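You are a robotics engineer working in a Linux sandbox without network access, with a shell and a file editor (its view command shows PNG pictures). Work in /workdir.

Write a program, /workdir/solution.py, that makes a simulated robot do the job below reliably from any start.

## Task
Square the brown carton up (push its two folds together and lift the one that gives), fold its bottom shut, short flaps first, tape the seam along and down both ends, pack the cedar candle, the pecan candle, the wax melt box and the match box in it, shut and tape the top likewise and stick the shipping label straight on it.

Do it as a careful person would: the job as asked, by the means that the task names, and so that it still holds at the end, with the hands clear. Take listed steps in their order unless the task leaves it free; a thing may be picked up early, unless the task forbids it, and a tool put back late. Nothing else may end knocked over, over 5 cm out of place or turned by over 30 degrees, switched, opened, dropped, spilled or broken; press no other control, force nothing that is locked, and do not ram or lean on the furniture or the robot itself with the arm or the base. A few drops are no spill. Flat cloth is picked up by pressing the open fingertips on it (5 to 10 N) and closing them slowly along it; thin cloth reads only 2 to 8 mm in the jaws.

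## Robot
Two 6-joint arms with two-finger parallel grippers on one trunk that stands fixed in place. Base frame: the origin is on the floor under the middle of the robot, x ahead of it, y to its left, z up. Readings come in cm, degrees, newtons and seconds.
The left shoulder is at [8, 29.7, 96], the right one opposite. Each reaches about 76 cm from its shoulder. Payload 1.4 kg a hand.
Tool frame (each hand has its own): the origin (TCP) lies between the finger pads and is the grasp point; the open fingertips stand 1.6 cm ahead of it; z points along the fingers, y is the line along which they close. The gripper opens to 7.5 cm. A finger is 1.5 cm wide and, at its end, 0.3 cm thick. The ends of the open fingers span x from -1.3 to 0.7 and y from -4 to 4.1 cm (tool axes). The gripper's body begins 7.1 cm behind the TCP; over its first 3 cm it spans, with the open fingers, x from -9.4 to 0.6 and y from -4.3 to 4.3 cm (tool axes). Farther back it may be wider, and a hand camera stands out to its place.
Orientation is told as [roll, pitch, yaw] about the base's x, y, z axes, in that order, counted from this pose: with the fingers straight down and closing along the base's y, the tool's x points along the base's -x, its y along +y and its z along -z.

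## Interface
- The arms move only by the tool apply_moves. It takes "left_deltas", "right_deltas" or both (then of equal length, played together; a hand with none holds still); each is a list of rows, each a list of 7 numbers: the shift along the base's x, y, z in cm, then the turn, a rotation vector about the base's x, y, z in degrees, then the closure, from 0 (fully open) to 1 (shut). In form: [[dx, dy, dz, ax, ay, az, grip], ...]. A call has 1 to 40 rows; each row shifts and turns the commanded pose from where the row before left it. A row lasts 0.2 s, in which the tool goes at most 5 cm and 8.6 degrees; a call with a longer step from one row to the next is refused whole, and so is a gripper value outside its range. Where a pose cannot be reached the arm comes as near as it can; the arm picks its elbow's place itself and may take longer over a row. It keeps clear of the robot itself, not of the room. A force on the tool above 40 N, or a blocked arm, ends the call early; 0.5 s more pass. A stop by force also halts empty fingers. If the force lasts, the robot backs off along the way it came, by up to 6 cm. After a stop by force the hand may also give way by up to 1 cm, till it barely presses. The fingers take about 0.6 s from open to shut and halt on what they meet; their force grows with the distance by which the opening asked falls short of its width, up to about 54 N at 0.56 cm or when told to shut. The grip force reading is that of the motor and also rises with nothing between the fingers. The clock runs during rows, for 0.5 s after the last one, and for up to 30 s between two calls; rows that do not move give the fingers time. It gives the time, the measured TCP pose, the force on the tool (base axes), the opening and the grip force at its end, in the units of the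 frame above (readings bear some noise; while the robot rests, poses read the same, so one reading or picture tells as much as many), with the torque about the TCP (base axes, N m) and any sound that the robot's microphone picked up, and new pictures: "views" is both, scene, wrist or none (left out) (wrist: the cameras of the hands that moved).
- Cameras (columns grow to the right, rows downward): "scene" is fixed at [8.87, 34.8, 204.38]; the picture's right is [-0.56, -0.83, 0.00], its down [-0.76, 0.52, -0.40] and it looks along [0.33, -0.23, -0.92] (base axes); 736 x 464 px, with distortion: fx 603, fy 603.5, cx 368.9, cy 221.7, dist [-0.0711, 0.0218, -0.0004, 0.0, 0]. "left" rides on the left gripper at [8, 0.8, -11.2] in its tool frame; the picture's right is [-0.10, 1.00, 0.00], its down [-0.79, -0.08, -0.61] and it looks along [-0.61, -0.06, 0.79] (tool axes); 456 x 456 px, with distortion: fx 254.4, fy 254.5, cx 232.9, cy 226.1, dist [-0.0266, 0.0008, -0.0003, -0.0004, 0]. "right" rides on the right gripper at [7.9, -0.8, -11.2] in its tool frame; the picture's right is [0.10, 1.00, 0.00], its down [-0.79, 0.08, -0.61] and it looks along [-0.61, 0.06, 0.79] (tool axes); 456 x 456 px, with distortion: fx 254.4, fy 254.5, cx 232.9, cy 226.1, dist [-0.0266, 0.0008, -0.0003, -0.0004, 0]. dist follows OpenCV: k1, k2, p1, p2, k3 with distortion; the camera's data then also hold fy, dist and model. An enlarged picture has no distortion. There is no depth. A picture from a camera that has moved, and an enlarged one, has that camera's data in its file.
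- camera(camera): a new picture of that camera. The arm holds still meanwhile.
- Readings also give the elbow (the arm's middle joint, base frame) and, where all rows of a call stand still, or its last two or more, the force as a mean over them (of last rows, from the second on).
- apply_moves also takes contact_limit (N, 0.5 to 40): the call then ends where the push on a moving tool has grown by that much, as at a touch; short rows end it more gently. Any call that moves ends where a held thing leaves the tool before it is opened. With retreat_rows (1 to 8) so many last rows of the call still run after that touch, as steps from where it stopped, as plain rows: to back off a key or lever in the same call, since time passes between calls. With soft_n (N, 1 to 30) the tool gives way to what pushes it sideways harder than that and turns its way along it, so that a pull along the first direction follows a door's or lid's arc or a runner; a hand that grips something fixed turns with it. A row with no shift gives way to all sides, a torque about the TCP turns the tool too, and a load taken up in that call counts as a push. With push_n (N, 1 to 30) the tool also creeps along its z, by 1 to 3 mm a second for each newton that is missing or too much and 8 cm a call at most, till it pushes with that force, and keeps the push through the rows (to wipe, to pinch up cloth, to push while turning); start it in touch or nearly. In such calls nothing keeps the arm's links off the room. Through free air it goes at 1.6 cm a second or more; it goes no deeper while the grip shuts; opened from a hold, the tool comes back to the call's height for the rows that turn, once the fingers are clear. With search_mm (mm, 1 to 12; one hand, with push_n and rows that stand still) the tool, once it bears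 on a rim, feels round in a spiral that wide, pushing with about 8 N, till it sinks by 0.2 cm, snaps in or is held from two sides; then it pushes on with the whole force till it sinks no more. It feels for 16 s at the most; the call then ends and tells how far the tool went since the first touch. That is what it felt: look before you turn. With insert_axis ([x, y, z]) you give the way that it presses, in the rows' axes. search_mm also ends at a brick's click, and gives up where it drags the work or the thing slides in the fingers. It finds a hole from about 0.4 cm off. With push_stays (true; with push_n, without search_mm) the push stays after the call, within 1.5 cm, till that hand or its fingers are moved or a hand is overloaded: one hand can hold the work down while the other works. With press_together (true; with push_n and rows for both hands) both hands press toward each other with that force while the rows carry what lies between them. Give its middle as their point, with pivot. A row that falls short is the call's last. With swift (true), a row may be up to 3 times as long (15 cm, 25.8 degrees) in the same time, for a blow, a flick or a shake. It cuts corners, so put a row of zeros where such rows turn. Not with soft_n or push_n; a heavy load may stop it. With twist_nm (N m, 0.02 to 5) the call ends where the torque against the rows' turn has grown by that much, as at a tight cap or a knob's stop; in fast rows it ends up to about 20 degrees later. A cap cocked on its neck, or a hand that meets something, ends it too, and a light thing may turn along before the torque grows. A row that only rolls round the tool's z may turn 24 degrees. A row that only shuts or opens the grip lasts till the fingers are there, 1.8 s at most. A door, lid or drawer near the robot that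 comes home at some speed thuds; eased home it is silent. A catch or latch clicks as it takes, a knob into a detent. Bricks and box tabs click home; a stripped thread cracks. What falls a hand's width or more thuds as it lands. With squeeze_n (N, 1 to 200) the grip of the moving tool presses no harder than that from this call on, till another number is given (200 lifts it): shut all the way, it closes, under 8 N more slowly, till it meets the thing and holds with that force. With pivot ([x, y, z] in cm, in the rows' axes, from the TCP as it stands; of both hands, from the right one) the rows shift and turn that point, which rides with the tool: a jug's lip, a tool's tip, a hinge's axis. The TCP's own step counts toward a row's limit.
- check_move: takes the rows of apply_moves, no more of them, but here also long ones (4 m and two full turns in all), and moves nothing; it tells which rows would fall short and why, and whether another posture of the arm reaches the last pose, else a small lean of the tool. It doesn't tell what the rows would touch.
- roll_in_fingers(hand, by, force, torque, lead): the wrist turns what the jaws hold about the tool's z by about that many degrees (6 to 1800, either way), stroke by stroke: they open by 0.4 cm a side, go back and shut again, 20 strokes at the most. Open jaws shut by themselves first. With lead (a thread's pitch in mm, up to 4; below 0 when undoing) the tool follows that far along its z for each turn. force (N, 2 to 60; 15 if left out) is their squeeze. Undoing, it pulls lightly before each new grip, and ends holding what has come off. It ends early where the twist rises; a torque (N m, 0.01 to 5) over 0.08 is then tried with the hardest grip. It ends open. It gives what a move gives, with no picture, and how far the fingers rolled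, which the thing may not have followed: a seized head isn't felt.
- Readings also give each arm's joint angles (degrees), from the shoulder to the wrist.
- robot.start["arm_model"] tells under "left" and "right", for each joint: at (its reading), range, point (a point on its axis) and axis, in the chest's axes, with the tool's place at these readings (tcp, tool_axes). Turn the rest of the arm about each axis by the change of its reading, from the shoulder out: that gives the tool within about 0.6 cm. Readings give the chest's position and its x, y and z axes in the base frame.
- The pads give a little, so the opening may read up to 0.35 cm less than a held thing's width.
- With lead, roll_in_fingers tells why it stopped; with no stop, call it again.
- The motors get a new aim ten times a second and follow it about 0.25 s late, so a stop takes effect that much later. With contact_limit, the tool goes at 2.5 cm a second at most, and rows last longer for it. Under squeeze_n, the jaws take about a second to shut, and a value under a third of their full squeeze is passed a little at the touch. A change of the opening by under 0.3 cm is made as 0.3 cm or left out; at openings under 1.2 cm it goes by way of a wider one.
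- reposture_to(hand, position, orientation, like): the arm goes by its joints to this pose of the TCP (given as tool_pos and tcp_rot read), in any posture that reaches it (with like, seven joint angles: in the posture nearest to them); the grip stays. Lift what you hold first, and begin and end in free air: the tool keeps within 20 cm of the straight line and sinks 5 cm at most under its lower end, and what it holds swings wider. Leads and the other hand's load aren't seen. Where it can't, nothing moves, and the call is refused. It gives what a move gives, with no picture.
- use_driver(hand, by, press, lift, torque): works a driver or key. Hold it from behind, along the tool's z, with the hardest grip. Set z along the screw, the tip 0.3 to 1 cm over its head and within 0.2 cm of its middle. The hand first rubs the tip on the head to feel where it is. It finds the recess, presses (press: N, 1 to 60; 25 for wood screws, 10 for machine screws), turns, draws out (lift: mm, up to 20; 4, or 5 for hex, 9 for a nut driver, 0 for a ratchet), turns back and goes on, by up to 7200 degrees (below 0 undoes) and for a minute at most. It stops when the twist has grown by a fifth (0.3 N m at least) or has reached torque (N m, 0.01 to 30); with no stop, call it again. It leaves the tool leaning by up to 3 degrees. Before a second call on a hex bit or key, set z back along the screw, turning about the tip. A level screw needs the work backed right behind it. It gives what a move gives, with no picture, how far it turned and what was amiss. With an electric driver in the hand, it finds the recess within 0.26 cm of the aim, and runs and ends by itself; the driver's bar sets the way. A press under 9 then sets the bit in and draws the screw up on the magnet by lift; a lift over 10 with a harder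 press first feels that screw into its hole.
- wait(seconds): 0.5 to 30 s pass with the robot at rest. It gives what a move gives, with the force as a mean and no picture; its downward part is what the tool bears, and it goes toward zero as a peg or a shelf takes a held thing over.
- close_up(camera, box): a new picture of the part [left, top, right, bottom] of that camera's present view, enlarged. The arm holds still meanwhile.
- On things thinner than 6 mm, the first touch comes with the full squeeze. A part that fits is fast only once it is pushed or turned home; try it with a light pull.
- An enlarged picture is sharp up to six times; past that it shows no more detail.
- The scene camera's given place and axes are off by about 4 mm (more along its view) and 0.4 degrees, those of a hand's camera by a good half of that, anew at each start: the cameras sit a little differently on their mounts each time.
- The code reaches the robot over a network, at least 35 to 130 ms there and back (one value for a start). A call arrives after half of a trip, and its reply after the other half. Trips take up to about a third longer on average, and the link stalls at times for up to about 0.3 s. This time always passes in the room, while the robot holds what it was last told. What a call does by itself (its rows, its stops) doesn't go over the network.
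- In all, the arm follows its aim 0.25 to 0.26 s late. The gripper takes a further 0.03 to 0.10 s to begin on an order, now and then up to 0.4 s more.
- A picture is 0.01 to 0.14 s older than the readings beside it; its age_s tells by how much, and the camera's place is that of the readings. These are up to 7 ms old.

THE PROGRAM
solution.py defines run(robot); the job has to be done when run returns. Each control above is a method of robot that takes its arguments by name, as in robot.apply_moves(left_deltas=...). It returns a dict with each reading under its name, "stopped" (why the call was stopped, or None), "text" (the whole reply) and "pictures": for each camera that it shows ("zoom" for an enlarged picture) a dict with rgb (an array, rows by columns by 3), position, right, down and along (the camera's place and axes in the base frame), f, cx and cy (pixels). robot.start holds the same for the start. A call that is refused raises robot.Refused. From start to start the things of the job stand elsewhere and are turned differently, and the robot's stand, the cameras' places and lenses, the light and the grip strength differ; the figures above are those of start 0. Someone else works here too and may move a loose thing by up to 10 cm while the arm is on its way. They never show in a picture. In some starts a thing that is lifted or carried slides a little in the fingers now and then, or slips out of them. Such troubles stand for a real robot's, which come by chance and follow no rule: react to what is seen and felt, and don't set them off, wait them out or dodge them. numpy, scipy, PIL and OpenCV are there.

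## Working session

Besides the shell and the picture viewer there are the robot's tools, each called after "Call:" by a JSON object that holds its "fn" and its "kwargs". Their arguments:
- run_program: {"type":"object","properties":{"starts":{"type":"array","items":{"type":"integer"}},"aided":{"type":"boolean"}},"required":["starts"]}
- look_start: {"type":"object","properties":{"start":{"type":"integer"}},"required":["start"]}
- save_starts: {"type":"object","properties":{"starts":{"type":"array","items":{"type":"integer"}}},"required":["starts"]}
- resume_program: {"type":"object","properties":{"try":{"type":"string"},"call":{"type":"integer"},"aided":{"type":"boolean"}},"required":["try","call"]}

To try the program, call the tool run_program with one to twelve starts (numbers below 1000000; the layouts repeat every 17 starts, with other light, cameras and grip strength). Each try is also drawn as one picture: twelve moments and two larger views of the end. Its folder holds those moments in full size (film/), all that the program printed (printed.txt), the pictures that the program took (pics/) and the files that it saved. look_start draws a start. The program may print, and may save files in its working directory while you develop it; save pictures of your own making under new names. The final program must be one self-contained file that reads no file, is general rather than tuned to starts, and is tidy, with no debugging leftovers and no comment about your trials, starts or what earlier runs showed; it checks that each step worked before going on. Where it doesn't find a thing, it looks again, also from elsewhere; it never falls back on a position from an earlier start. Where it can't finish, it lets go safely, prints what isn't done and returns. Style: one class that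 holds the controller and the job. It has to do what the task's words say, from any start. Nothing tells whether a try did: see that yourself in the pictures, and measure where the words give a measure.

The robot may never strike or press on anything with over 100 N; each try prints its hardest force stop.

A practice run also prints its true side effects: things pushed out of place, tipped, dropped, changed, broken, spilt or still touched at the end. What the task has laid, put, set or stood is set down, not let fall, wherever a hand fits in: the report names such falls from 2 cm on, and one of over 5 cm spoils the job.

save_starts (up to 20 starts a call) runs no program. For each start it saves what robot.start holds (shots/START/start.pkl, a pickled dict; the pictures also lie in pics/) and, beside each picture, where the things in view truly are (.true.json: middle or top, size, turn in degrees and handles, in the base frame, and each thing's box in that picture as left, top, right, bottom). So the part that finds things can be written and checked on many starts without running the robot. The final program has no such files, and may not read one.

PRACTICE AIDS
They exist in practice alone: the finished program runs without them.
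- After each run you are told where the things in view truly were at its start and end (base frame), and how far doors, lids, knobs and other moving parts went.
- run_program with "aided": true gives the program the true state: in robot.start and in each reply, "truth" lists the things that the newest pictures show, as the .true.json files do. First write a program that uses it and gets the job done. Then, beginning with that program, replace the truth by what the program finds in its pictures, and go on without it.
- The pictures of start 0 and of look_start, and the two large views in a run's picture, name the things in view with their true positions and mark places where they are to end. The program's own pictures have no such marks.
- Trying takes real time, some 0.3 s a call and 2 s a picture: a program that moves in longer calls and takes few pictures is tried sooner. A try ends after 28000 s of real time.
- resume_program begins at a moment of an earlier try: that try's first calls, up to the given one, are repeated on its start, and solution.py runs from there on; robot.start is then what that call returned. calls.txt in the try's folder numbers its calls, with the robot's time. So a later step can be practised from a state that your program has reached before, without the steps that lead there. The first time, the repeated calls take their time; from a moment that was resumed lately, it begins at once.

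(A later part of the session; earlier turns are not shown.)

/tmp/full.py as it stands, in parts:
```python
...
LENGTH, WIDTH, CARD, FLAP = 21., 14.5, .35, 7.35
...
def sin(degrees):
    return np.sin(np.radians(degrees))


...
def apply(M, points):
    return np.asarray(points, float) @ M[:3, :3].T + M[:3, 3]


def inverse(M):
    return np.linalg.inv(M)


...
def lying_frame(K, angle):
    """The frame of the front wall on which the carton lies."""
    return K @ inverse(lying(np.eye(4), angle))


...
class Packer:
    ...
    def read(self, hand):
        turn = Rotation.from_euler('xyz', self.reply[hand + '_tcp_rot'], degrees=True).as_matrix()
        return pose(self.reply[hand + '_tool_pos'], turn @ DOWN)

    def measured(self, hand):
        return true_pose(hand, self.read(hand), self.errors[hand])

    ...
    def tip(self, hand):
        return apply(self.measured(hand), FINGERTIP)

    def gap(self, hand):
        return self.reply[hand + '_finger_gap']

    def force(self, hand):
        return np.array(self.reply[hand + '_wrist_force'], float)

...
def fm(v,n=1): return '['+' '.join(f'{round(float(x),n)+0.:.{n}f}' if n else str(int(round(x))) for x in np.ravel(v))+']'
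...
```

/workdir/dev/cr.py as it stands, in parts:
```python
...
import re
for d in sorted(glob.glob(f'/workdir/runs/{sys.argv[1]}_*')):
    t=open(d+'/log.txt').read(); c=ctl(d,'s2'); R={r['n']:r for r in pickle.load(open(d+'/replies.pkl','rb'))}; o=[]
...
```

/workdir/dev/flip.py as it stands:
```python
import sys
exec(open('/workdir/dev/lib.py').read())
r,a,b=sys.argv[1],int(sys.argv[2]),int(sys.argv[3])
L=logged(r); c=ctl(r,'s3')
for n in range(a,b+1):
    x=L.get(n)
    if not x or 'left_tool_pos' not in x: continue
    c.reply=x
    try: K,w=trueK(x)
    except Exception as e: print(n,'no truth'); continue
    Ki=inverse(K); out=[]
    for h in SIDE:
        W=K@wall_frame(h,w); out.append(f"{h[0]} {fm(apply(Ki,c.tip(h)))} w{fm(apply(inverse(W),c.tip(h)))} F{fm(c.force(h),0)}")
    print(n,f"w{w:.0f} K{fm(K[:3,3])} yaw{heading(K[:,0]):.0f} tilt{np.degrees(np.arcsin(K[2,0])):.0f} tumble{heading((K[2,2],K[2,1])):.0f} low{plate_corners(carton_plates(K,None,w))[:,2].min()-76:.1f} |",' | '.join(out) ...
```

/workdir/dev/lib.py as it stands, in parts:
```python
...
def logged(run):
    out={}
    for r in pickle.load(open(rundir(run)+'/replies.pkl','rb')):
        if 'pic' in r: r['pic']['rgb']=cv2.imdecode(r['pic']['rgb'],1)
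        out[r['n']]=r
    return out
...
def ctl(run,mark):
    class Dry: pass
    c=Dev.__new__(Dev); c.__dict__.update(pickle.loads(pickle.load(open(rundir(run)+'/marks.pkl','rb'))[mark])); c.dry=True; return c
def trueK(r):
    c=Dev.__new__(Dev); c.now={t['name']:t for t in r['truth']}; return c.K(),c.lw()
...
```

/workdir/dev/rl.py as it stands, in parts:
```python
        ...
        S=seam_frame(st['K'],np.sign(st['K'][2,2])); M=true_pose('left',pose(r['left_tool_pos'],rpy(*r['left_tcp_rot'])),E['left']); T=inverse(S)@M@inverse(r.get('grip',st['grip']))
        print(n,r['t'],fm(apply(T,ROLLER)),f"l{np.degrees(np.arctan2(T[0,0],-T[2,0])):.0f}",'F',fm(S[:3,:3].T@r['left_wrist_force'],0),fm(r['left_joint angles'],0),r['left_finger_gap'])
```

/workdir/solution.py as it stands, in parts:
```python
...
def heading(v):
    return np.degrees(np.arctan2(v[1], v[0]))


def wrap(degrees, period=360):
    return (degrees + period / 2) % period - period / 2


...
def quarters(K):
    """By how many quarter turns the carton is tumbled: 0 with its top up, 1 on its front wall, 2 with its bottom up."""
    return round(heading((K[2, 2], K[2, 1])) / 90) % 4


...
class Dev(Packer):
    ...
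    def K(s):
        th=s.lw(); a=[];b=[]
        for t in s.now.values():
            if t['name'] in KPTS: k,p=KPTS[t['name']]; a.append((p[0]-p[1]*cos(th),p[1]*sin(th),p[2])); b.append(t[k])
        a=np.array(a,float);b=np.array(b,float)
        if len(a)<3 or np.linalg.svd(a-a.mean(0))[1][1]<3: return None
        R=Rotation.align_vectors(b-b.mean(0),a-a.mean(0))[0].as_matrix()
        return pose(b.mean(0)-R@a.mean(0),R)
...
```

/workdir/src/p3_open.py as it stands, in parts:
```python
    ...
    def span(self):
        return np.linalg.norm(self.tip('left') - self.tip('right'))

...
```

```bash
cd /workdir && cat src/p7_pack.py; sed -n '/^ITEMS/,/^$/p' src/p0_vis.py; sed -n '/def recover/,$p' src/p8_job.py
```

```text
    # ---- packing

    def packing_place(self):
        """Where the open carton stands so that the left hand reaches all the berths in it."""
        near = self.work_place(1)

        def room(K):
            poses = [[K @ fingers_inside(name, np.sign(BERTHS[name][0]) * FARTHEST_OUT, y, 1)] for name in ITEMS for y in (-3.5, .8)]
            reach = self.rooms('left', poses, 6, ('table', 'carton', 'item'))[0].min()
            pinch = [self.rooms(hand, [[self.pinch_pose(hand, K, pose(2 * Z), 32, swing, 3)] for swing in (-20, 0, 20, 40)], 0,
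                                ('table', 'carton'), give=5)[0].max() for hand in SIDE]
            return (min(2, self.carton_room(K), reach, *pinch) - .03 * np.linalg.norm(K[:2, 3] - near[:2, 3])
                    - .005 * heading(K[:, 0]))
        return self.best([standing(pose((x, y, 0), rot(Z, yaw)), self.folds) for x in range(35, 48, 2)
                          for y in range(-6, 10, 3) for yaw in (40, 50, 60, 70)], room, 'pack the carton')

    def grip_style(self, name, M, tilts):
        """The most room that the hand has to take the thing at M with one of these tilts, and the style that gives it."""
        styles = np.array(list(itertools.product(range(0, 360, 10 if 'candle' in name else 180), tilts, range(-16, 17, 4))))
        paths = [[backed(at, 8), backed(at, 3), at, shifted(at, 6 * Z)] for style in styles for at in [M @ item_grip(name, *style)]]
        room = lambda *skip: self.rooms('left', paths, ITEMS[name][2][1] + 1.8, ('table', 'tray', *skip))[0]
        score = (np.minimum(room('item').clip(max=1.5), room('item ' + name) + 1.2) - np.abs(styles) @ (0, .01, .03)
                 - .02 * np.abs(styles[:, 2] - lean_inside(name, BERTHS[name][1])))
        return score.max(), styles[score.argmax()]

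    def find_item(self, name):
        """Looks for the thing in the carton, where the hand lost it, where it stood, and round the tray."""
        if 'item ' + name not in self.world and self.search_carton(name):
            return
        last = self.items[name][:3, 3].copy()
        places = [place for place in (self.lost_at, last, last - 9 * X, last + 9 * Y, last - 9 * Y) if place is not None]
        self.seek('left', lambda picture: self.see_items(picture, [name], 60), places, name)

    def grasp(self, name, at, style):
        """Shuts the fingers on the thing. False if it is not between them."""
        self.reach('left', at)
        self.move('left', gap=0, hold=6, squeeze_n=SQUEEZE)
        self.note_('grip ' + name[:3], style, hs=['left'], p=at[:3, 3], half=9)
        if not self.holds('left', ITEMS[name][2][1]):
            return False
        self.held, self.grip = name, item_grip(name, 0, *style[1:]) @ pose(apply(inverse(at), self.measured('left')[:3, 3]) * (1, 0, 1))
        self.load['left'] = moved_balls(inverse(self.grip), item_balls(name))
        del self.world['item ' + name]
        return True

    def take_item(self, name, tilts):
        """Takes the thing and lifts it. False if it is not in the hand."""
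        before = self.items[name]
        _, style = self.grip_style(name, before, tilts)
        self.travel('left', backed(before @ item_grip(name, *style), 9), gap=ITEMS[name][2][1] + 1.9)
        if not self.see_items(self.picture('left'), [name]):
            self.find_item(name)
            if steps_between(before, self.items[name], 2, 15) == 1:
                self.travel('left', backed(self.items[name] @ item_grip(name, *style), 9))
        if steps_between(before, self.items[name], 2, 15) > 1:
            return False
        at = self.items[name] @ item_grip(name, *style)
        self.move('left', backed(at, 3), step=1.5)
        if not self.grasp(name, at, style):
            self.move('left', backed(at, 9), gap=7.5, step=1)
            return False
        self.move('left', shifted(at, 7 * Z), step=1.2)
        self.irep(name, self.grip)
        return True

    def holds(self, hand, width):
        return -.7 < self.gap(hand) - width < .9

    def set_down(self, name, at):
        """Lowers the held thing from just above this pose of the hand till it stands, and opens the fingers a little."""
        self.reach('left', shifted(at, .6 * Z), .7)
        self.move('left', shifted(self.aim['left'], -(1.1 + max(self.lag('left')[2], 0)) * Z), step=.5)
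        self.let_go()
        self.move('left', gap=max(self.gap('left'), ITEMS[name][2][1]) + .9, hold=3)

    def put_on_tray(self, name, M):
        self.travel('left', shifted(M @ self.grip, 5 * Z))
        self.set_down(name, M @ self.grip)
        self.move('left', backed(M @ self.grip, 7), step=1)
        self.place_item(name, M)

    def restage(self, name):
        """Sets the thing down nearer by, turned so that it can be taken with the grip that its berth needs."""
        if not self.take_item(name, range(-40, 41, 10)):
            return
        middle, grip = self.world['tray'][0], self.grip

        def room(M):
            setting = self.rooms('left', [[M @ grip, shifted(M @ grip, 6 * Z)]], 7, ('table', 'tray'))[0][0]
            return min(setting, self.grip_style(name, M, [tilt_inside(abs(BERTHS[name][0]))])[0]) if setting > -2 else setting
        M = self.best([pose((*apply(middle, (x, y, 0))[:2], self.items[name][2, 3]), rot(Z, yaw)) for x in (-4, 0, 4)
                       for y in (-3.5, 0, 3.5) for yaw in range(0, 360, 30)], room, f'turn the {name}')
        self.put_on_tray(name, M)

    def clearest(self, M, gap, play):
        """The pose near M in which the left hand is clearest of the carton and the goods. Play: shifts and turns allowed."""
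        K = self.carton
        boxes = [box for part, box in carton_plates(K, self.folds).items() if not part.endswith('-1')]
        boxes += [(K @ at, ITEMS[name][2] / 2) for name, at in self.packed.items() if play[0]]
        steps = self.random.uniform(-1, 1, (600, 4)) * self.random.random((600, 1)) ** .5 * play
        poses = np.array([nudge(np.r_[K[:3, :2] @ step[:2], K[:3, :2] @ step[2:]], apply(M, FINGERTIP)) @ M for step in steps])
        q, margin = self.joints('left', poses)
        balls = self.balls('left', q, gap)
        room = np.array([margin / 3, *(box_gap(balls, box) for box in boxes)])
        k = np.argmin(np.exp(-2 * room.clip(-5)).sum(0) + steps ** 2 @ (.01, .01, .0005, .0005))
        self.tight_(room[:, k].min(), steps[k])
        return poses[k]

    def way_in(self, at, gap):
        """Poses that lead down to this one in the carton."""
        way = [at]
        for rise in (.8, *[2.4] * 8):
            way.append(self.clearest(shifted(way[-1], rise * Z), gap, (1.6, 1.6, 8, 6)))
        return way[:0:-1]

    def enter(self, inside, gap, opening=None):
        """Takes the hand down to just above this pose in the carton's frame. Gives that pose in the base frame."""
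        for _ in self.till_still():
            self.travel('left', self.way_in(self.carton @ inside, gap)[0], gap=opening)
        way = self.way_in(self.carton @ inside, gap)
        for part in (way[:2], way[2:5], way[5:7], way[7:]):
            self.move('left', *(shifted(M, self.lag('left').clip(-.8, .8) * (1, 1, 0)) for M in part), step=1)
        return self.carton @ inside

    def leave(self, at, name):
        """Takes the hand up out of the carton, and sees where the thing lies in it."""
        self.move('left', *self.way_in(at, self.gap('left'))[::-1], step=1.2)
        self.carton_moved()
        if not self.see_packed(name) and not self.search_carton(name):
            self.packed.pop(name, None)

    def see_packed(self, wanted):
        """Notes where the left hand's camera shows the goods in the carton. False if it does not show the wanted one."""
        picture, seen = self.picture('left'), []
        for name in {*self.packed, wanted}:
            M, score = top_of(picture, name, self.carton @ pose(FLOOR * Z), (LENGTH / 2 + .5, WIDTH / 2 + .5))
            if score > (.35 if name == wanted else .5):
                self.packed[name] = shifted(M, FLOOR * Z)
                seen.append(name)
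        self.inside(seen)
        return wanted in seen

    def search_carton(self, name):
        """Looks into the open carton from both of its ends. True if the thing is seen in it."""
        for turn, x, y in ('wax melt box', 3, 0), ('wax melt box', 0, -3), ('match box', -1, 0), ('match box', 2, -3):
            self.travel('left', self.carton @ pose(y * Y) @ fingers_inside(turn, x, -2, 21), gap=0)
            if self.see_packed(name):
                return True
        return False

    def put_in(self, name):
        """Lowers the thing that the hand holds onto the carton's floor, and takes the hand out again."""
        _, width, height = ITEMS[name][2]
        self.travel('left', self.way_in(self.carton @ berth(name, self.grip), width)[0])
        slid, score = top_of(self.picture('left'), name, self.measured('left') @ inverse(self.grip) @ pose(-height / 2 * Z), (7, 6))
        self.log_('slid', slid, score * 10)
        if score > .4 and (np.abs(slid[:2, 3]) < (2, .8)).all():
            self.grip = shifted(self.grip, -slid[0, 3] * X)
        at = self.enter(berth(name, self.grip), width)
        self.irep(name, self.grip)
        self.set_down(name, at)
        self.irep(name, self.grip)
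        self.packed[name] = pose((*BERTHS[name][:2], FLOOR + height / 2))
        self.leave(at, name)

    def shove(self, name):
        """Pushes the thing along the carton's floor toward a long wall, with the back of one finger."""
        (x, side, far), way = pushed_side(name, self.packed[name]), np.sign(BERTHS[name][2])
        first, last = side - 1.35 * way - .35, side + (far - .2) * way - .2
        end = np.clip(last, -1.8, 0)
        spread, height = 2 * abs(last - end), max(1, ITEMS[name][2][2] - 1.8)
        finger = lambda y, gap: self.clearest(self.carton @ fingers_inside(name, x, y, height), gap, (0, 0, 10, 12))
        self.reach('left', self.enter(inverse(self.carton) @ finger(first, 0), 0, opening=0))
        self.irep(name, np.eye(4))
        self.reach('left', finger(end, spread), .5)
        self.move('left', gap=spread, hold=3)
        self.irep(name, np.eye(4))
        back = finger(end - .5 * way, spread)
        self.move('left', back, gap=0, hold=4)
        self.leave(back, name)

    def pack(self, name):
        """Stands the carton with its open top up, sets the thing into it, and makes room for the next."""
        self.packing = self.packing_place() if self.packing is None else self.packing
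        self.stand_carton(self.packing, 5 if self.packed else 2.5)
        self.park('right', self.carton[:3, 3])
        tilts = [tilt_inside(abs(BERTHS[name][0]))]
        for _ in range(6):
            if name in self.packed:
                if not BERTHS[name][2] or pushed_side(name, self.packed[name])[2] < .8 + .5 * self.setbacks:
                    return
                self.shove(name)
            elif 'item ' + name not in self.world:
                self.find_item(name)
            elif self.grip_style(name, self.items[name], tilts)[0] < -.5:
                self.restage(name)
            elif self.take_item(name, tilts):
                self.put_in(name)
        raise RuntimeError(f'the {name} does not go into the carton')
ITEMS = {'match box': ('red', block(6.6, 4, 0, 2.2), vec(6.6, 4, 2.2)),
         'wax melt box': ('purple', block(7, 4.8, 0, 2.8), vec(7, 4.8, 2.8)),
         'cedar candle': ('green', disc(2.35, 0, 0, 3.8), vec(5.4, 5.4, 3.8)),
         'pecan candle': ('orange', disc(2.35, 0, 0, 3.8), vec(5.4, 5.4, 3.8))}
# Where the goods go in the carton, clear of the short flaps' sweep: x and y as they are set down, and how far they are
# then pushed along y. The hand has room in the carton while its fingertips are no farther out along x than FARTHEST_OUT.
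BERTHS = {'match box': (4.5, .3, 3.3), 'wax melt box': (-2.5, .3, 4.55),
          'cedar candle': (2.15, -2.8, -1.75), 'pecan candle': (-2.25, -1.2, 0)}
FARTHEST_OUT = 2.5
GUN_RED = [(pose(HANDLE), vec(6.5, 1.05, 1.05))] + [(pose(HUB) @ spun(a), HUB_RADIUS * vec(.988, .197, .002)) for a in np.arange(8) * 22.5]
CARRY_GRIP, WORK_GRIP = gun_grip(12, -3.5, -1), gun_grip(10, -1.5, 1)

    def recover(self):
        """Stops pressing, puts down what the left hand holds, takes the hands away and looks at the carton."""
        self.aim = {hand: self.measured(hand) for hand in SIDE}
        self.follow({hand: [self.aim[hand]] for hand in SIDE}, step=1)
        if self.held:
            self.park('right', self.carton[:3, 3])
        if self.held in ITEMS:
            self.put_on_tray(self.held, self.items[self.held])
        elif self.held:
            self.lay_gun(self.gun)
        self.clear_hands()
        if self.carton is not None:
            self.see_tumbled(self.carton)

    def attempt(self, what, step, *arguments):
        """Whether the step went through."""
        try:
            step(*arguments)
        except Exception as trouble:
            self.trouble_(trouble)
            print(f'Could not {what}: {trouble}.')
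            return False
        return True

    def do_job(self):
        steps = [('find the carton', self.get_bearings), ('find the other things', self.survey),
                 ('square the carton up', self.square_up),
                 ('fold the bottom shut', self.fold_shut, -1), ('tape the bottom', self.tape_shut, -1),
                 *((f'pack the {name}', self.pack, name) for name in ITEMS),
                 ('fold the top shut', self.fold_shut, 1), ('tape the top', self.tape_shut, 1),
                 ('put the tape gun back', self.put_gun_back),
                 ('lay the label on', self.lay_label), ('press the label on', self.press_label)]
        for done, step in enumerate(steps):
            if self.skip_(done): continue
            for self.setbacks in range(ATTEMPTS):
                if self.attempt(*step):
                    break
                self.attempt('clear the hands', self.recover)
            else:
                self.attempt('put the tape gun back', self.put_gun_back)
                print('Not done:', ', '.join(what for what, *_ in steps[done:]))
                return
            self.done_(done)
        print('The carton is packed, taped and labelled.')
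```

```bash
cd /workdir && ls runs/083_start105; grep -l "held thing left" runs/*/log.txt runs/*/printed.txt 2>/dev/null | cut -d/ -f2 | sort -u | while read d; do echo -n "$d: "; cat runs/$d/log.txt runs/$d/printed.txt 2>/dev/null | grep -a -o "Could not[^.]*slipped[^.]*" | sort | uniq -c | tr '\n' ';'; echo; done; python3 - <<'E'
exec(open('/workdir/dev/lib.py').read())
L=logged('083.105'); c=ctl('083.105','s8')
for n in range(449,457):
    x=L[n]
    if 'left_tool_pos' not in x: continue
    c.reply=x; t=[t for t in x['truth'] if t['name']=='pecan candle']
    print(n,x['t'],fm(c.measured('left')[:3,3]),c.gap('left'),x['left_finger_force'],t and fm(apply(inverse(c.measured('left')),t[0]['middle'])), t and t[0]['middle'], x.get('heard'), x.get('stopped'))
L=logged('083.129'); last=None
for n,x in L.items():
    for t in x.get('truth',[]):
        if t['name']=='shipping label':
            k=str(t['middle'])
            if k!=last: print(n,k)
            last=k
E
sed -i "s/c=ctl(r,'s3')/c=ctl(r,'s2')/" dev/flip.py; python3 dev/flip.py 083.140 50 63 | cut -c1-170
```

```text
calls.txt
film
film.png
log.txt
marks.pkl
pics
printed.txt
replies.pkl
solution.py
038_start5: 
040_start5: 
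080_start105:       1 Could not pack the cedar candle: the cedar candle slipped out of the fingers;
080_start107: 
080_start108:       1 Could not tape the bottom: the tape gun slipped out of the fingers;
080_start112:       1 Could not tape the bottom: the tape gun slipped out of the fingers;
081_start129: 
083_start105:       1 Could not pack the pecan candle: the pecan candle slipped out of the fingers;
50 w2 K[47.9 4.1 76.7] yaw81 tilt0 tumble90 low-0.0 | l [18.7 -0.7 -0.6] w[-8.2 0.5 -0.6] F[-1 2 3] | r [-19.3 0.0 -1.0] w[-8.7 -0.3 -1.0] F[1 1 -2]
51 w2 K[47.9 4.1 76.7] yaw81 tilt0 tumble90 low-0.0 | l [18.7 -0.7 -0.6] w[-8.2 0.5 -0.6] F[-1 2 4] | r [-19.3 0.2 -1.1] w[-8.8 -0.1 -1.1] F[1 0 -1]
52 w2 K[47.9 4.1 76.7] yaw81 tilt0 tumble90 low-0.0 | l [18.7 -0.7 -0.6] w[-8.2 0.5 -0.6] F[-1 1 4] | r [-19.3 0.2 -1.1] w[-8.8 -0.1 -1.1] F[0 -1 -1]
53 w2 K[47.9 4.1 76.7] yaw81 tilt0 tumble90 low-0.0 | l [18.7 -0.7 -0.6] w[-8.2 0.5 -0.6] F[-1 1 4] | r [-19.3 0.3 -1.1] w[-8.8 0.0 -1.1] F[-1 1 -1]
54 w2 K[47.4 2.1 76.7] yaw81 tilt1 tumble89 low-0.1 | l [17.6 -0.7 -0.6] w[-7.1 0.4 -0.6] F[1 3 1] | r [-18.0 0.3 -1.4] w[-7.5 0.0 -1.4] F[0 -2 0]
55 w2 K[47.8 2.3 78.3] yaw82 tilt-5 tumble90 low0.2 | l [17.7 -0.8 -0.7] w[-7.2 0.6 -0.7] F[-2 5 5] | r [-17.6 0.3 -1.4] w[-7.1 0.0 -1.4] F[2 -7 0]
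56 w2 K[47.8 2.3 78.3] yaw82 tilt-5 tumble90 low0.3 | l [17.4 -0.8 -0.8] w[-6.9 0.6 -0.8] F[-1 12 4] | r [-17.4 0.4 -1.4] w[-6.9 0.1 -1.4] F[0 -12 0]
57 w2 K[47.6 3.6 80.4] yaw81 tilt-12 tumble90 low0.2 | l [17.6 -0.9 -0.8] w[-7.1 0.6 -0.8] F[-2 8 4] | r [-17.4 0.4 -1.4] w[-6.9 0.2 -1.4] F[-2 -13 2]
58 w2 K[48.8 3.2 78.8] yaw85 tilt-6 tumble91 low0.2 | l [17.1 -0.9 -0.9] w[-6.6 0.7 -0.9] F[2 18 5] | r [-17.3 0.4 -1.5] w[-6.8 0.1 -1.5] F[-2 -16 4]
59 w2 K[47.6 3.6 80.3] yaw81 tilt-11 tumble90 low0.2 | l [17.5 -0.8 -0.7] w[-7.1 0.6 -0.7] F[0 7 3] | r [-17.4 0.3 -1.4] w[-6.9 0.1 -1.4] F[-2 -12 1]
60 w3 K[49.1 2.9 76.8] yaw85 tilt0 tumble90 low-0.0 | l [17.8 -0.7 -0.8] w[-7.3 0.4 -0.8] F[0 0 0] | r [-16.8 5.7 -2.0] w[-6.6 5.3 -2.0] F[0 0 1]
61 w4 K[48.2 -0.1 76.8] yaw90 tilt0 tumble90 low-0.0 | l [18.6 -0.8 -3.2] w[-8.2 0.3 -3.2] F[2 -1 0] | r [-9.8 1.0 -9.8] w[0.7 1.1 -9.8] F[2 0 -2]
62 w4 K[48.2 -0.1 76.8] yaw90 tilt0 tumble90 low-0.0 | l [19.0 5.3 -3.9] w[-8.1 -5.9 -3.9] F[1 0 -2] | r [-9.9 7.5 -10.1] w[0.1 7.6 -10.1] F[0 0 -2]Traceback (most recent call last):
  File "<stdin>", line 7, in <module>
KeyError: 'middle'
```

```bash
cd /workdir && python3 - <<'E'
exec(open('/workdir/dev/lib.py').read())
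L=logged('083.105'); c=ctl('083.105','s8')
print([t for t in L[449]['truth'] if t['name']=='pecan candle'])
def mid(t): return np.array([v for k,v in t.items() if k.startswith(('middle','cent','pos'))][0])
for n in range(449,457):
    x=L[n]
    if 'left_tool_pos' not in x: continue
    c.reply=x; t=[t for t in x['truth'] if t['name']=='pecan candle']
    print(n,x['t'],fm(c.measured('left')[:3,3]),c.gap('left'),x['left_finger_force'],t and fm(apply(inverse(c.measured('left')),mid(t[0]))), t and mid(t[0]), x.get('heard'), x.get('stopped'))
L=logged('083.129'); last=None
for n,x in L.items():
    for t in x.get('truth',[]):
        if t['name']=='shipping label':
            k=str(mid(t))
            if k!=last: print(n,k)
            last=k
L=logged('083.140'); print(L[60]['stopped']); 
E
sed -n 58,62p runs/083_start140/calls.txt | cut -c1-300; grep -a -B3 -A3 "slipped" runs/080_start105/log.txt | cut -c1-250 | head -20
```

```text
[{'name': 'pecan candle', 'centre': [54.7, 31.3, 78.3], 'size': [5.4, 5.4, 3.8], 'yaw': -90.0, 'tilt': 0, 'foot_top_z': [76.4, 80.2]}]
449 886.3 [53.5 29.5 88.9] 7.29 0.0 [-0.2 -0.1 10.9] [54.7 31.3 78.3] None None
451 888.1 [54.2 30.9 83.6] 7.29 0.1 [-0.6 0.2 5.3] [54.7 31.3 78.3] None None
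452 889.7 [54.3 31.8 80.1] 7.29 0.0 [-0.6 0.6 1.7] [54.7 31.3 78.3] None None
453 893.1 [54.3 31.8 79.9] 5.37 8.6 [-0.6 0.7 1.6] [54.8 31.3 78.3] None None
454 895.3 [53.9 31.7 85.5] 5.37 8.9 [-0.4 0.5 1.7] [54.2 31.4 83.7] None None
455 898.9 [53.3 27.1 91.9] 2.48 0.0 [1.6 -2.8 13.6] [53.2 30.2 78.3] None stopped in row 6 (left hand): the held thing left the tool; the commanded pose is now the measured one
456 899.8 [53.2 27.2 91.9] 0.97 0.0 [1.5 -2.8 13.6] [53.2 30.2 78.3] None None
1 [ 50.9 -29.9  83.5]
93 [ 52.4 -28.1  83.5]
95 [ 52.7 -27.8  83.7]
96 [ 53.  -27.4  83.7]
97 [ 53.1 -27.3  83.5]
stopped in row 13 (left hand): the force on the tool passed its limit at 40 N (the readings are from after the stop); the commanded pose is now the measured one
58 111.7 s apply_moves
59 114.3 s apply_moves
60 117.5 s apply_moves
61 124.5 s apply_moves
62 126.1 s apply_moves

attempt>pack>take_item>move>follow>check_hold

@e3=492 t971 Could not pack the cedar candle: the cedar candle slipped out of the fingers.
#496 saw q0.49/1  err[-0.4 0.1 0.1]-0,-0 | 
#498 wax[-2.4 4.5]0=[-2.3 4.8 -3.2]t4 mat[4.9 3.5]-6=[5.2 3.8 -3.4]t0
#500 wax[-2.1 3.8]0=[-2.3 4.8 -3.2]t4 mat[5.2 2.9]-6=[5.2 3.8 -3.4]t0
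```

```bash
cd /workdir && cat > dev/op.py <<'E'
import sys
exec(open('/workdir/dev/lib.py').read())
for d in sorted(glob.glob(f'/workdir/runs/{sys.argv[1]}_*')):
    L=logged(d); c=ctl(d,'s2'); log=open(d+'/log.txt').read().replace('\n',' ')
    out=[]
    for n in range(45,130):
        x=L.get(n)
        if not x or 'left_tool_pos' not in x: continue
        c.reply=x; K,w=trueK(x)
        if c.span()<36.3 and np.linalg.norm(c.force('left')-c.force('right'))>9:
            out.append(f"{n}:w{w:.0f} F{np.linalg.norm((c.force('left')-c.force('right'))[:2])/2:.0f} r{apply(inverse(lying_frame(K,w)),c.tip('right'))[2]-WIDTH*sin(w):.2f}")
        if w>20: break
    print(d[-3:],re.findall(r'met: \[\S+ (\S+)\]',log),re.findall(r'stances: \[\S+ \S+ \S+ (\S+ \S+)\]',log)[-1:],' '.join(out[-7:]))
E
python3 dev/op.py 083
```

```text
105 ['63'] ['20 10'] 55:w2 F6 r0.58 56:w15 F11 r0.58 57:w43 F9 r0.52
120 ['67'] ['10 10'] 53:w2 F5 r0.54 54:w15 F11 r0.59 55:w46 F7 r0.51
121 ['62'] ['20 10'] 55:w2 F6 r0.64 56:w2 F12 r0.71 57:w2 F11 r0.81 58:w2 F18 r0.76 59:w2 F10 r0.74 60:w18 F20 r0.64 61:w50 F8 r0.56
127 ['86'] ['10 -4'] 54:w2 F6 r0.66 55:w2 F11 r0.72 56:w45 F9 r0.50
128 ['85'] ['10 4'] 54:w2 F6 r0.33 55:w2 F12 r0.39 56:w45 F8 r0.20
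129 ['38', '74'] ['30 10'] 74:w2 F6 r0.59 75:w13 F12 r0.55 76:w44 F8 r0.44
130 ['34', '86'] ['20 10'] 72:w2 F5 r0.56 73:w15 F12 r0.62 74:w43 F8 r0.50
131 ['20', '57'] ['10 10'] 71:w2 F6 r0.37 72:w2 F12 r0.46 73:w2 F10 r0.65 74:w2 F18 r0.45 75:w2 F11 r0.66 76:w18 F20 r0.48 77:w51 F8 r0.49
133 ['33', '81'] ['0 10'] 78:w2 F6 r0.26 79:w13 F13 r0.38 80:w43 F8 r0.29
135 ['61'] ['20 10'] 54:w2 F5 r0.14 55:w16 F12 r0.06 56:w46 F8 r-0.05
136 ['61'] ['20 10'] 54:w2 F6 r0.25 55:w2 F12 r0.29 56:w2 F10 r0.40 57:w2 F17 r0.26 58:w2 F10 r0.34 59:w18 F20 r0.27 60:w50 F8 r0.24
140 ['67'] ['30 -13'] 55:w2 F6 r0.36 56:w2 F12 r0.46 57:w2 F10 r0.49 58:w2 F17 r0.47 59:w2 F9 r0.44
```

```bash
cd /workdir && grep -n "PINCH" bak/src_080/p*.py runs/081_start121/solution.py | cut -c1-220; cat > dev/flips.py <<'E'
import sys
exec(open('/workdir/dev/lib.py').read())
for run in sys.argv[1:]:
  for d in sorted(glob.glob(f'/workdir/runs/{run}_*')):
    L=logged(d); log=open(d+'/log.txt').read().replace('\n',' '); out=[]
    for m in re.finditer(r'<hold the carton: \[(\d)\] (\S+)> <pinch: [^>]*> #(\d+)[^<]*(?:<skew[^>]*> *)+#(\d+)',log):
        a,b=int(m.group(3)),int(m.group(4)); (A,wa),(B,wb)=trueK(L[a]),trueK(L[b])
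        tb=lambda K: heading((K[2,2],K[2,1]))%360
        F=np.linalg.norm((np.array(L[b-5]['left_wrist_force'])-L[b-5]['right_wrist_force'])[:2])/2
        last=tb(trueK(L[b-2])[0])
        out.append(f"h{m.group(1)} {quarters(A)}>{quarters(B)}({wrap(last-90*quarters(B)):.0f}) w{wb:.0f} F{F:.0f}" if abs(wrap(tb(trueK(L[b-5])[0])-tb(A)))>15 else f's w{wb:.0f}')
    print(d[-12:-9],d[-3:],' | '.join(out))
E
python3 dev/flips.py 080 081 083
```

```text
bak/src_080/p0_geom.py:49:PINCH, PINCH_ROLL, ITEM_SQUEEZE = 8., 15., 14.
bak/src_080/p4_turn.py:7:        R = rot(Z, heading(axle[:, 0]) - 90) @ rot(Y, -swing) @ rot(X, -side * lean) @ DOWN @ rot(Z, -side * PINCH_ROLL)
bak/src_080/p4_turn.py:43:        paths = {hand: [loaded(hand, shifted(M, lags[hand]), -SIDE[hand] * PINCH * (at @ hold)[:3, 0])
runs/081_start121/solution.py:49:PINCH, LIGHT_PINCH, PINCH_ROLL, ITEM_SQUEEZE = 8., 6., 15., 14.
runs/081_start121/solution.py:1582:        R = rot(Z, heading(axle[:, 0]) - 90) @ rot(Y, -swing) @ rot(X, -side * lean) @ DOWN @ rot(Z, -side * PINCH_ROLL)
runs/081_start121/solution.py:1614:        K, push = self.carton, PINCH if self.strips else LIGHT_PINCH
080 102 
080 105 
080 106 
080 107 
080 108 
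080 110 
080 112 
080 114 
080 116 
080 118 
081 120 h1 1>2(-0) w85 F5 | s w89 | h0 2>1(-5) w89 F7 | h0 1>0(-1) w89 F8 | s w89
081 121 s w76 | h0 1>2(0) w65 F4 | s w64 | s w64 | s w64 | s w65
081 126 h0 1>2(-23) w89 F5 | s w88 | s w90 | h0 2>1(-4) w90 F7 | h0 1>0(-6) w90 F6 | s w90
081 127 h0 1>2(0) w87 F5 | s w90 | h0 2>1(-5) w90 F6 | h0 1>0(-2) w90 F9 | s w90 | s w90
081 128 h0 1>2(0) w88 F3 | s w89 | h0 2>1(0) w89 F6 | h0 1>0(-6) w89 F5 | s w89 | s w89
081 129 h0 1>2(-0) w82 F5
081 130 
081 132 h1 1>2(0) w91 F4 | s w90 | h0 2>3(2) w90 F7 | h0 3>0(-0) w90 F6 | s w90
081 133 h1 1>2(0) w83 F5 | s w89 | h0 2>1(-0) w89 F8 | h0 1>0(-3) w89 F6 | s w89 | s w89 | s w89
081 134 h1 1>2(-3) w96 F6 | s w89 | s w89 | h0 2>1(-0) w89 F10 | h1 1>0(-0) w89 F5 | s w89 | s w89
083 105 h0 1>2(-0) w89 F7 | s w88 | h0 2>3(0) w88 F5 | h0 3>0(0) w88 F7
083 120 
083 121 h0 1>2(1) w65 F6
083 127 h1 1>2(-0) w78 F7
083 128 h0 1>2(0) w89 F7 | s w90 | h0 2>1(-0) w90 F7 | h0 1>0(-7) w90 F6 | s w90 | s w90 | s w90
083 129 h0 1>2(-0) w64 F8
083 130 
083 131 h1 1>2(-18) w88 F7
083 133 
083 135 h1 1>1(58) w85 F6
083 136 s w76 | h0 1>2(-0) w94 F6 | h0 2>3(0) w91 F7 | h0 3>0(-0) w91 F8 | s w91 | s w91
083 140 
```

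```bash
cd /workdir && cp -r src bak/src_083 && sed -n '/^def arm_gap/,/^$/p;/^def apart/,/^$/p' src/p0_geom.py && grep -n "FOLD_LEANS\|PINCH," src/p0_geom.py && sed -n '/^class DryDev/,$p' src/dev.py && cat dev/dry.py
```

```text
def arm_gap(balls, others):
    """The least distance between two arms, less what the robot itself keeps free round their links."""
    r, s = (b[..., 3] + np.r_[np.zeros(b.shape[-2] - len(LINK_GUARD)), LINK_GUARD] for b in (balls, others))
    d = np.linalg.norm(balls[..., :, None, :3] - others[..., None, :, :3], axis=-1)
    return (d - r[..., :, None] - s[..., None, :]).min((-1, -2))

def apart(K, other):
    """By how many cm two poses of the carton differ."""
    return np.linalg.norm(apply(K, np.diag((10, 7, 7))) - apply(other, np.diag((10, 7, 7))), axis=1).max()

48:ENTRY_GAP, FOLD_LEANS = .7, {'left': (-27, -22), 'right': (10, 4, -4, -13)}
49:PINCH, PINCH_ROLL, SQUEEZE = 8., 15., 14.
class DryDev(Dev):
    def look_at_carton(s,*a,**k): return .8
    def see_items(s,p,names=tuple(ITEMS),r=0): return list(names)
    def get_bearings(s): pass
    def see_label_held(s): return label_grip(*s.label_hold)
    def see_gun(s,p): return True
    def see_packed(s,n):
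        s.packed[n]=pose((BERTHS[n][0],BERTHS[n][1]+BERTHS[n][2]*s.__dict__.setdefault('sh',[]).count(n),FLOOR+ITEMS[n][2][2]/2)); s.sh.append(n); return True
    def see_grip(s): pass
    def tape_lies(s,*a): super().tape_lies(*a); return True
    def gripped(s,*a): return True
    def holds(s,*a): return True
    def crease(s,f): super().crease(f); s.place_carton(s.carton,{f:92})
    def bend_over(s,f): super().bend_over(f); s.place_carton(s.carton,angle=90)
    def see_label(s,p): return True
    def survey(s):
        i=s.robot.layout; ox,oy=OFF[i]; T=pickle.load(open(f'/workdir/dev/T{i}.pkl','rb')); s.T.update(T)
        s.world['table']=(pose((80+ox,0,56)),vec(50,120,20)); s.edge=30+ox
        s.world['board']=(pose((64.5+ox+9.2,7+oy,89.1),rot(Y,35)),vec(.3,22,16))
        l=T['shipping label']; s.label=pose(l['centre'],rot(Z,l['yaw']+90)); s.world['feeder'], s.world['feeder label'] = (s.label @ pose((2.55, 0, -3.8)), vec(5.75, 5.8, 3.7)), (s.label, LABEL_HALF)
        for n in ITEMS: s.items[n]=pose(T[n]['centre'],rot(Z,T[n]['yaw'])); s.world['item '+n]=(s.items[n],ITEMS[n][2]/2)
        s.world['tray']=(pose((*np.mean([M[:2,3] for M in s.items.values()],0),76.6),s.items['wax melt box'][:3,:3]),vec(9.5,8.5,.6))
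        s.world['cloth']=(pose((45+ox,72+oy,79.5)),vec(9,13,3.5))
        s.place_gun(s.gunH() if 'red tape gun' in T else pose((46+ox,48.5+oy,78.9),rot(Z,-3)))
        s.place_carton(lying(pickle.load(open('/workdir/dev/FL.pkl','rb'))[i],FLAT)); s.bench=vec(s.edge+17.3,s.carton[1,3],TABLE)
        for h in SIDE: s.park(h)
#!/usr/bin/env python3
"""kinematic dry run of solution.py: dry.py START | dry.py RUN:CALL [-v]"""
import io,contextlib,os,sys
exec(open('/workdir/dev/lib.py').read())
class Dry:
    class Refused(Exception): pass
    def __init__(s,arg):
        i=s.layout=int(arg)%17; s.start=pickle.load(open(f'/workdir/shots/{i}/start.pkl','rb')); s.start['truth']=list(truth_of(i).values())
        if 'STATE' in ns:
            import base64,zlib; st=pickle.loads(zlib.decompress(base64.b85decode(ns['STATE']))); s.start.update(st['reply']); s.start['truth']=list(st['now'].values())
        s.n=0; s.msg=[]; s.ctl=None
        s.M={h:pose(s.start[h+'_tool_pos'],rpy(*s.start[h+'_tcp_rot'])) for h in SIDE}; s.g={h:s.start[h+'_finger_gap'] for h in SIDE}
        if 'STATE' in ns: s.M=dict(st['sent'])
    def sag(s,h):
        w,p=s.ctl.weight[h]; return loaded(h,s.M[h],-w*Z,apply(s.M[h],p)) if w else s.M[h]
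    def reply(s):
        r=dict(s.start); r['stopped']=None; r['text']=''
        for k in [k for k in r if 'out of reach' in k]: del r[k]
        for h in SIDE:
            M=s.sag(h); r[h+'_tool_pos']=list(M[:3,3]); r[h+'_tcp_rot']=list(Rotation.from_matrix(M[:3,:3]@DOWN).as_euler('xyz',degrees=True)); r[h+'_finger_gap']=s.g[h]
        r['pictures']=dict(s.start['pictures'],zoom=s.start['pictures']['scene']); return r
    def apply_moves(s,left_deltas=None,right_deltas=None,**kw):
        s.n+=1; D={h:d for h,d in zip(SIDE,(left_deltas,right_deltas)) if d}; W={}; c=s.ctl
        def w(k,v,lim):
            if v<lim: W[k]=min(W.get(k,99),round(float(v),1))
        for i in range(len(next(iter(D.values())))):
            for h,d in D.items():
                r=d[i]; assert np.linalg.norm(r[:3])<=5 and np.linalg.norm(r[3:6])<=8.6
                s.M[h]=pose(s.M[h][:3,3]+r[:3],Rotation.from_rotvec(r[3:6],degrees=True).as_matrix()@s.M[h][:3,:3]); s.g[h]=7.5*(1-r[6])
            Q={h:solve_joints(h,s.sag(h)) for h in SIDE}; B={h:c.balls(h,solve_joints(h,true_pose(h,s.sag(h),c.errors[h]))[0],s.g[h]) for h in SIDE}
            for h in D:
                q,m=Q[h]; w(f'{h[0]}:j{np.minimum(q-JOINT_LOW,JOINT_HIGH-q).argmin()}',m,4)
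                for k,b in c.world.items(): w(f'{h[0]}:{k}',box_gap(B[h],b),-.5 if k=='robot' else 1.5 if k=='mast' else float(os.environ.get("LIM",.5)))
            w('arms',arm_gap(B['left'],B['right']),1.5)
        if W: s.msg.append(f'{c.n+1}:'+' '.join(f'{k}={v}' for k,v in W.items()))
        return s.reply()
    def camera(s,**k): s.n+=1; return s.reply()
    close_up=wait=camera
if __name__=='__main__':
    os.chdir('/tmp'); ns={}; exec(open(os.environ.get('SOL','/workdir/solution.py')).read(),ns)
    d=Dry(sys.argv[1])
    try:
        with contextlib.redirect_stdout(sys.stdout if '-v' in sys.argv else io.StringIO()): ns['run'](d)
    finally: print(' | '.join(d.msg) or 'clear', f'({d.n} calls)')
```

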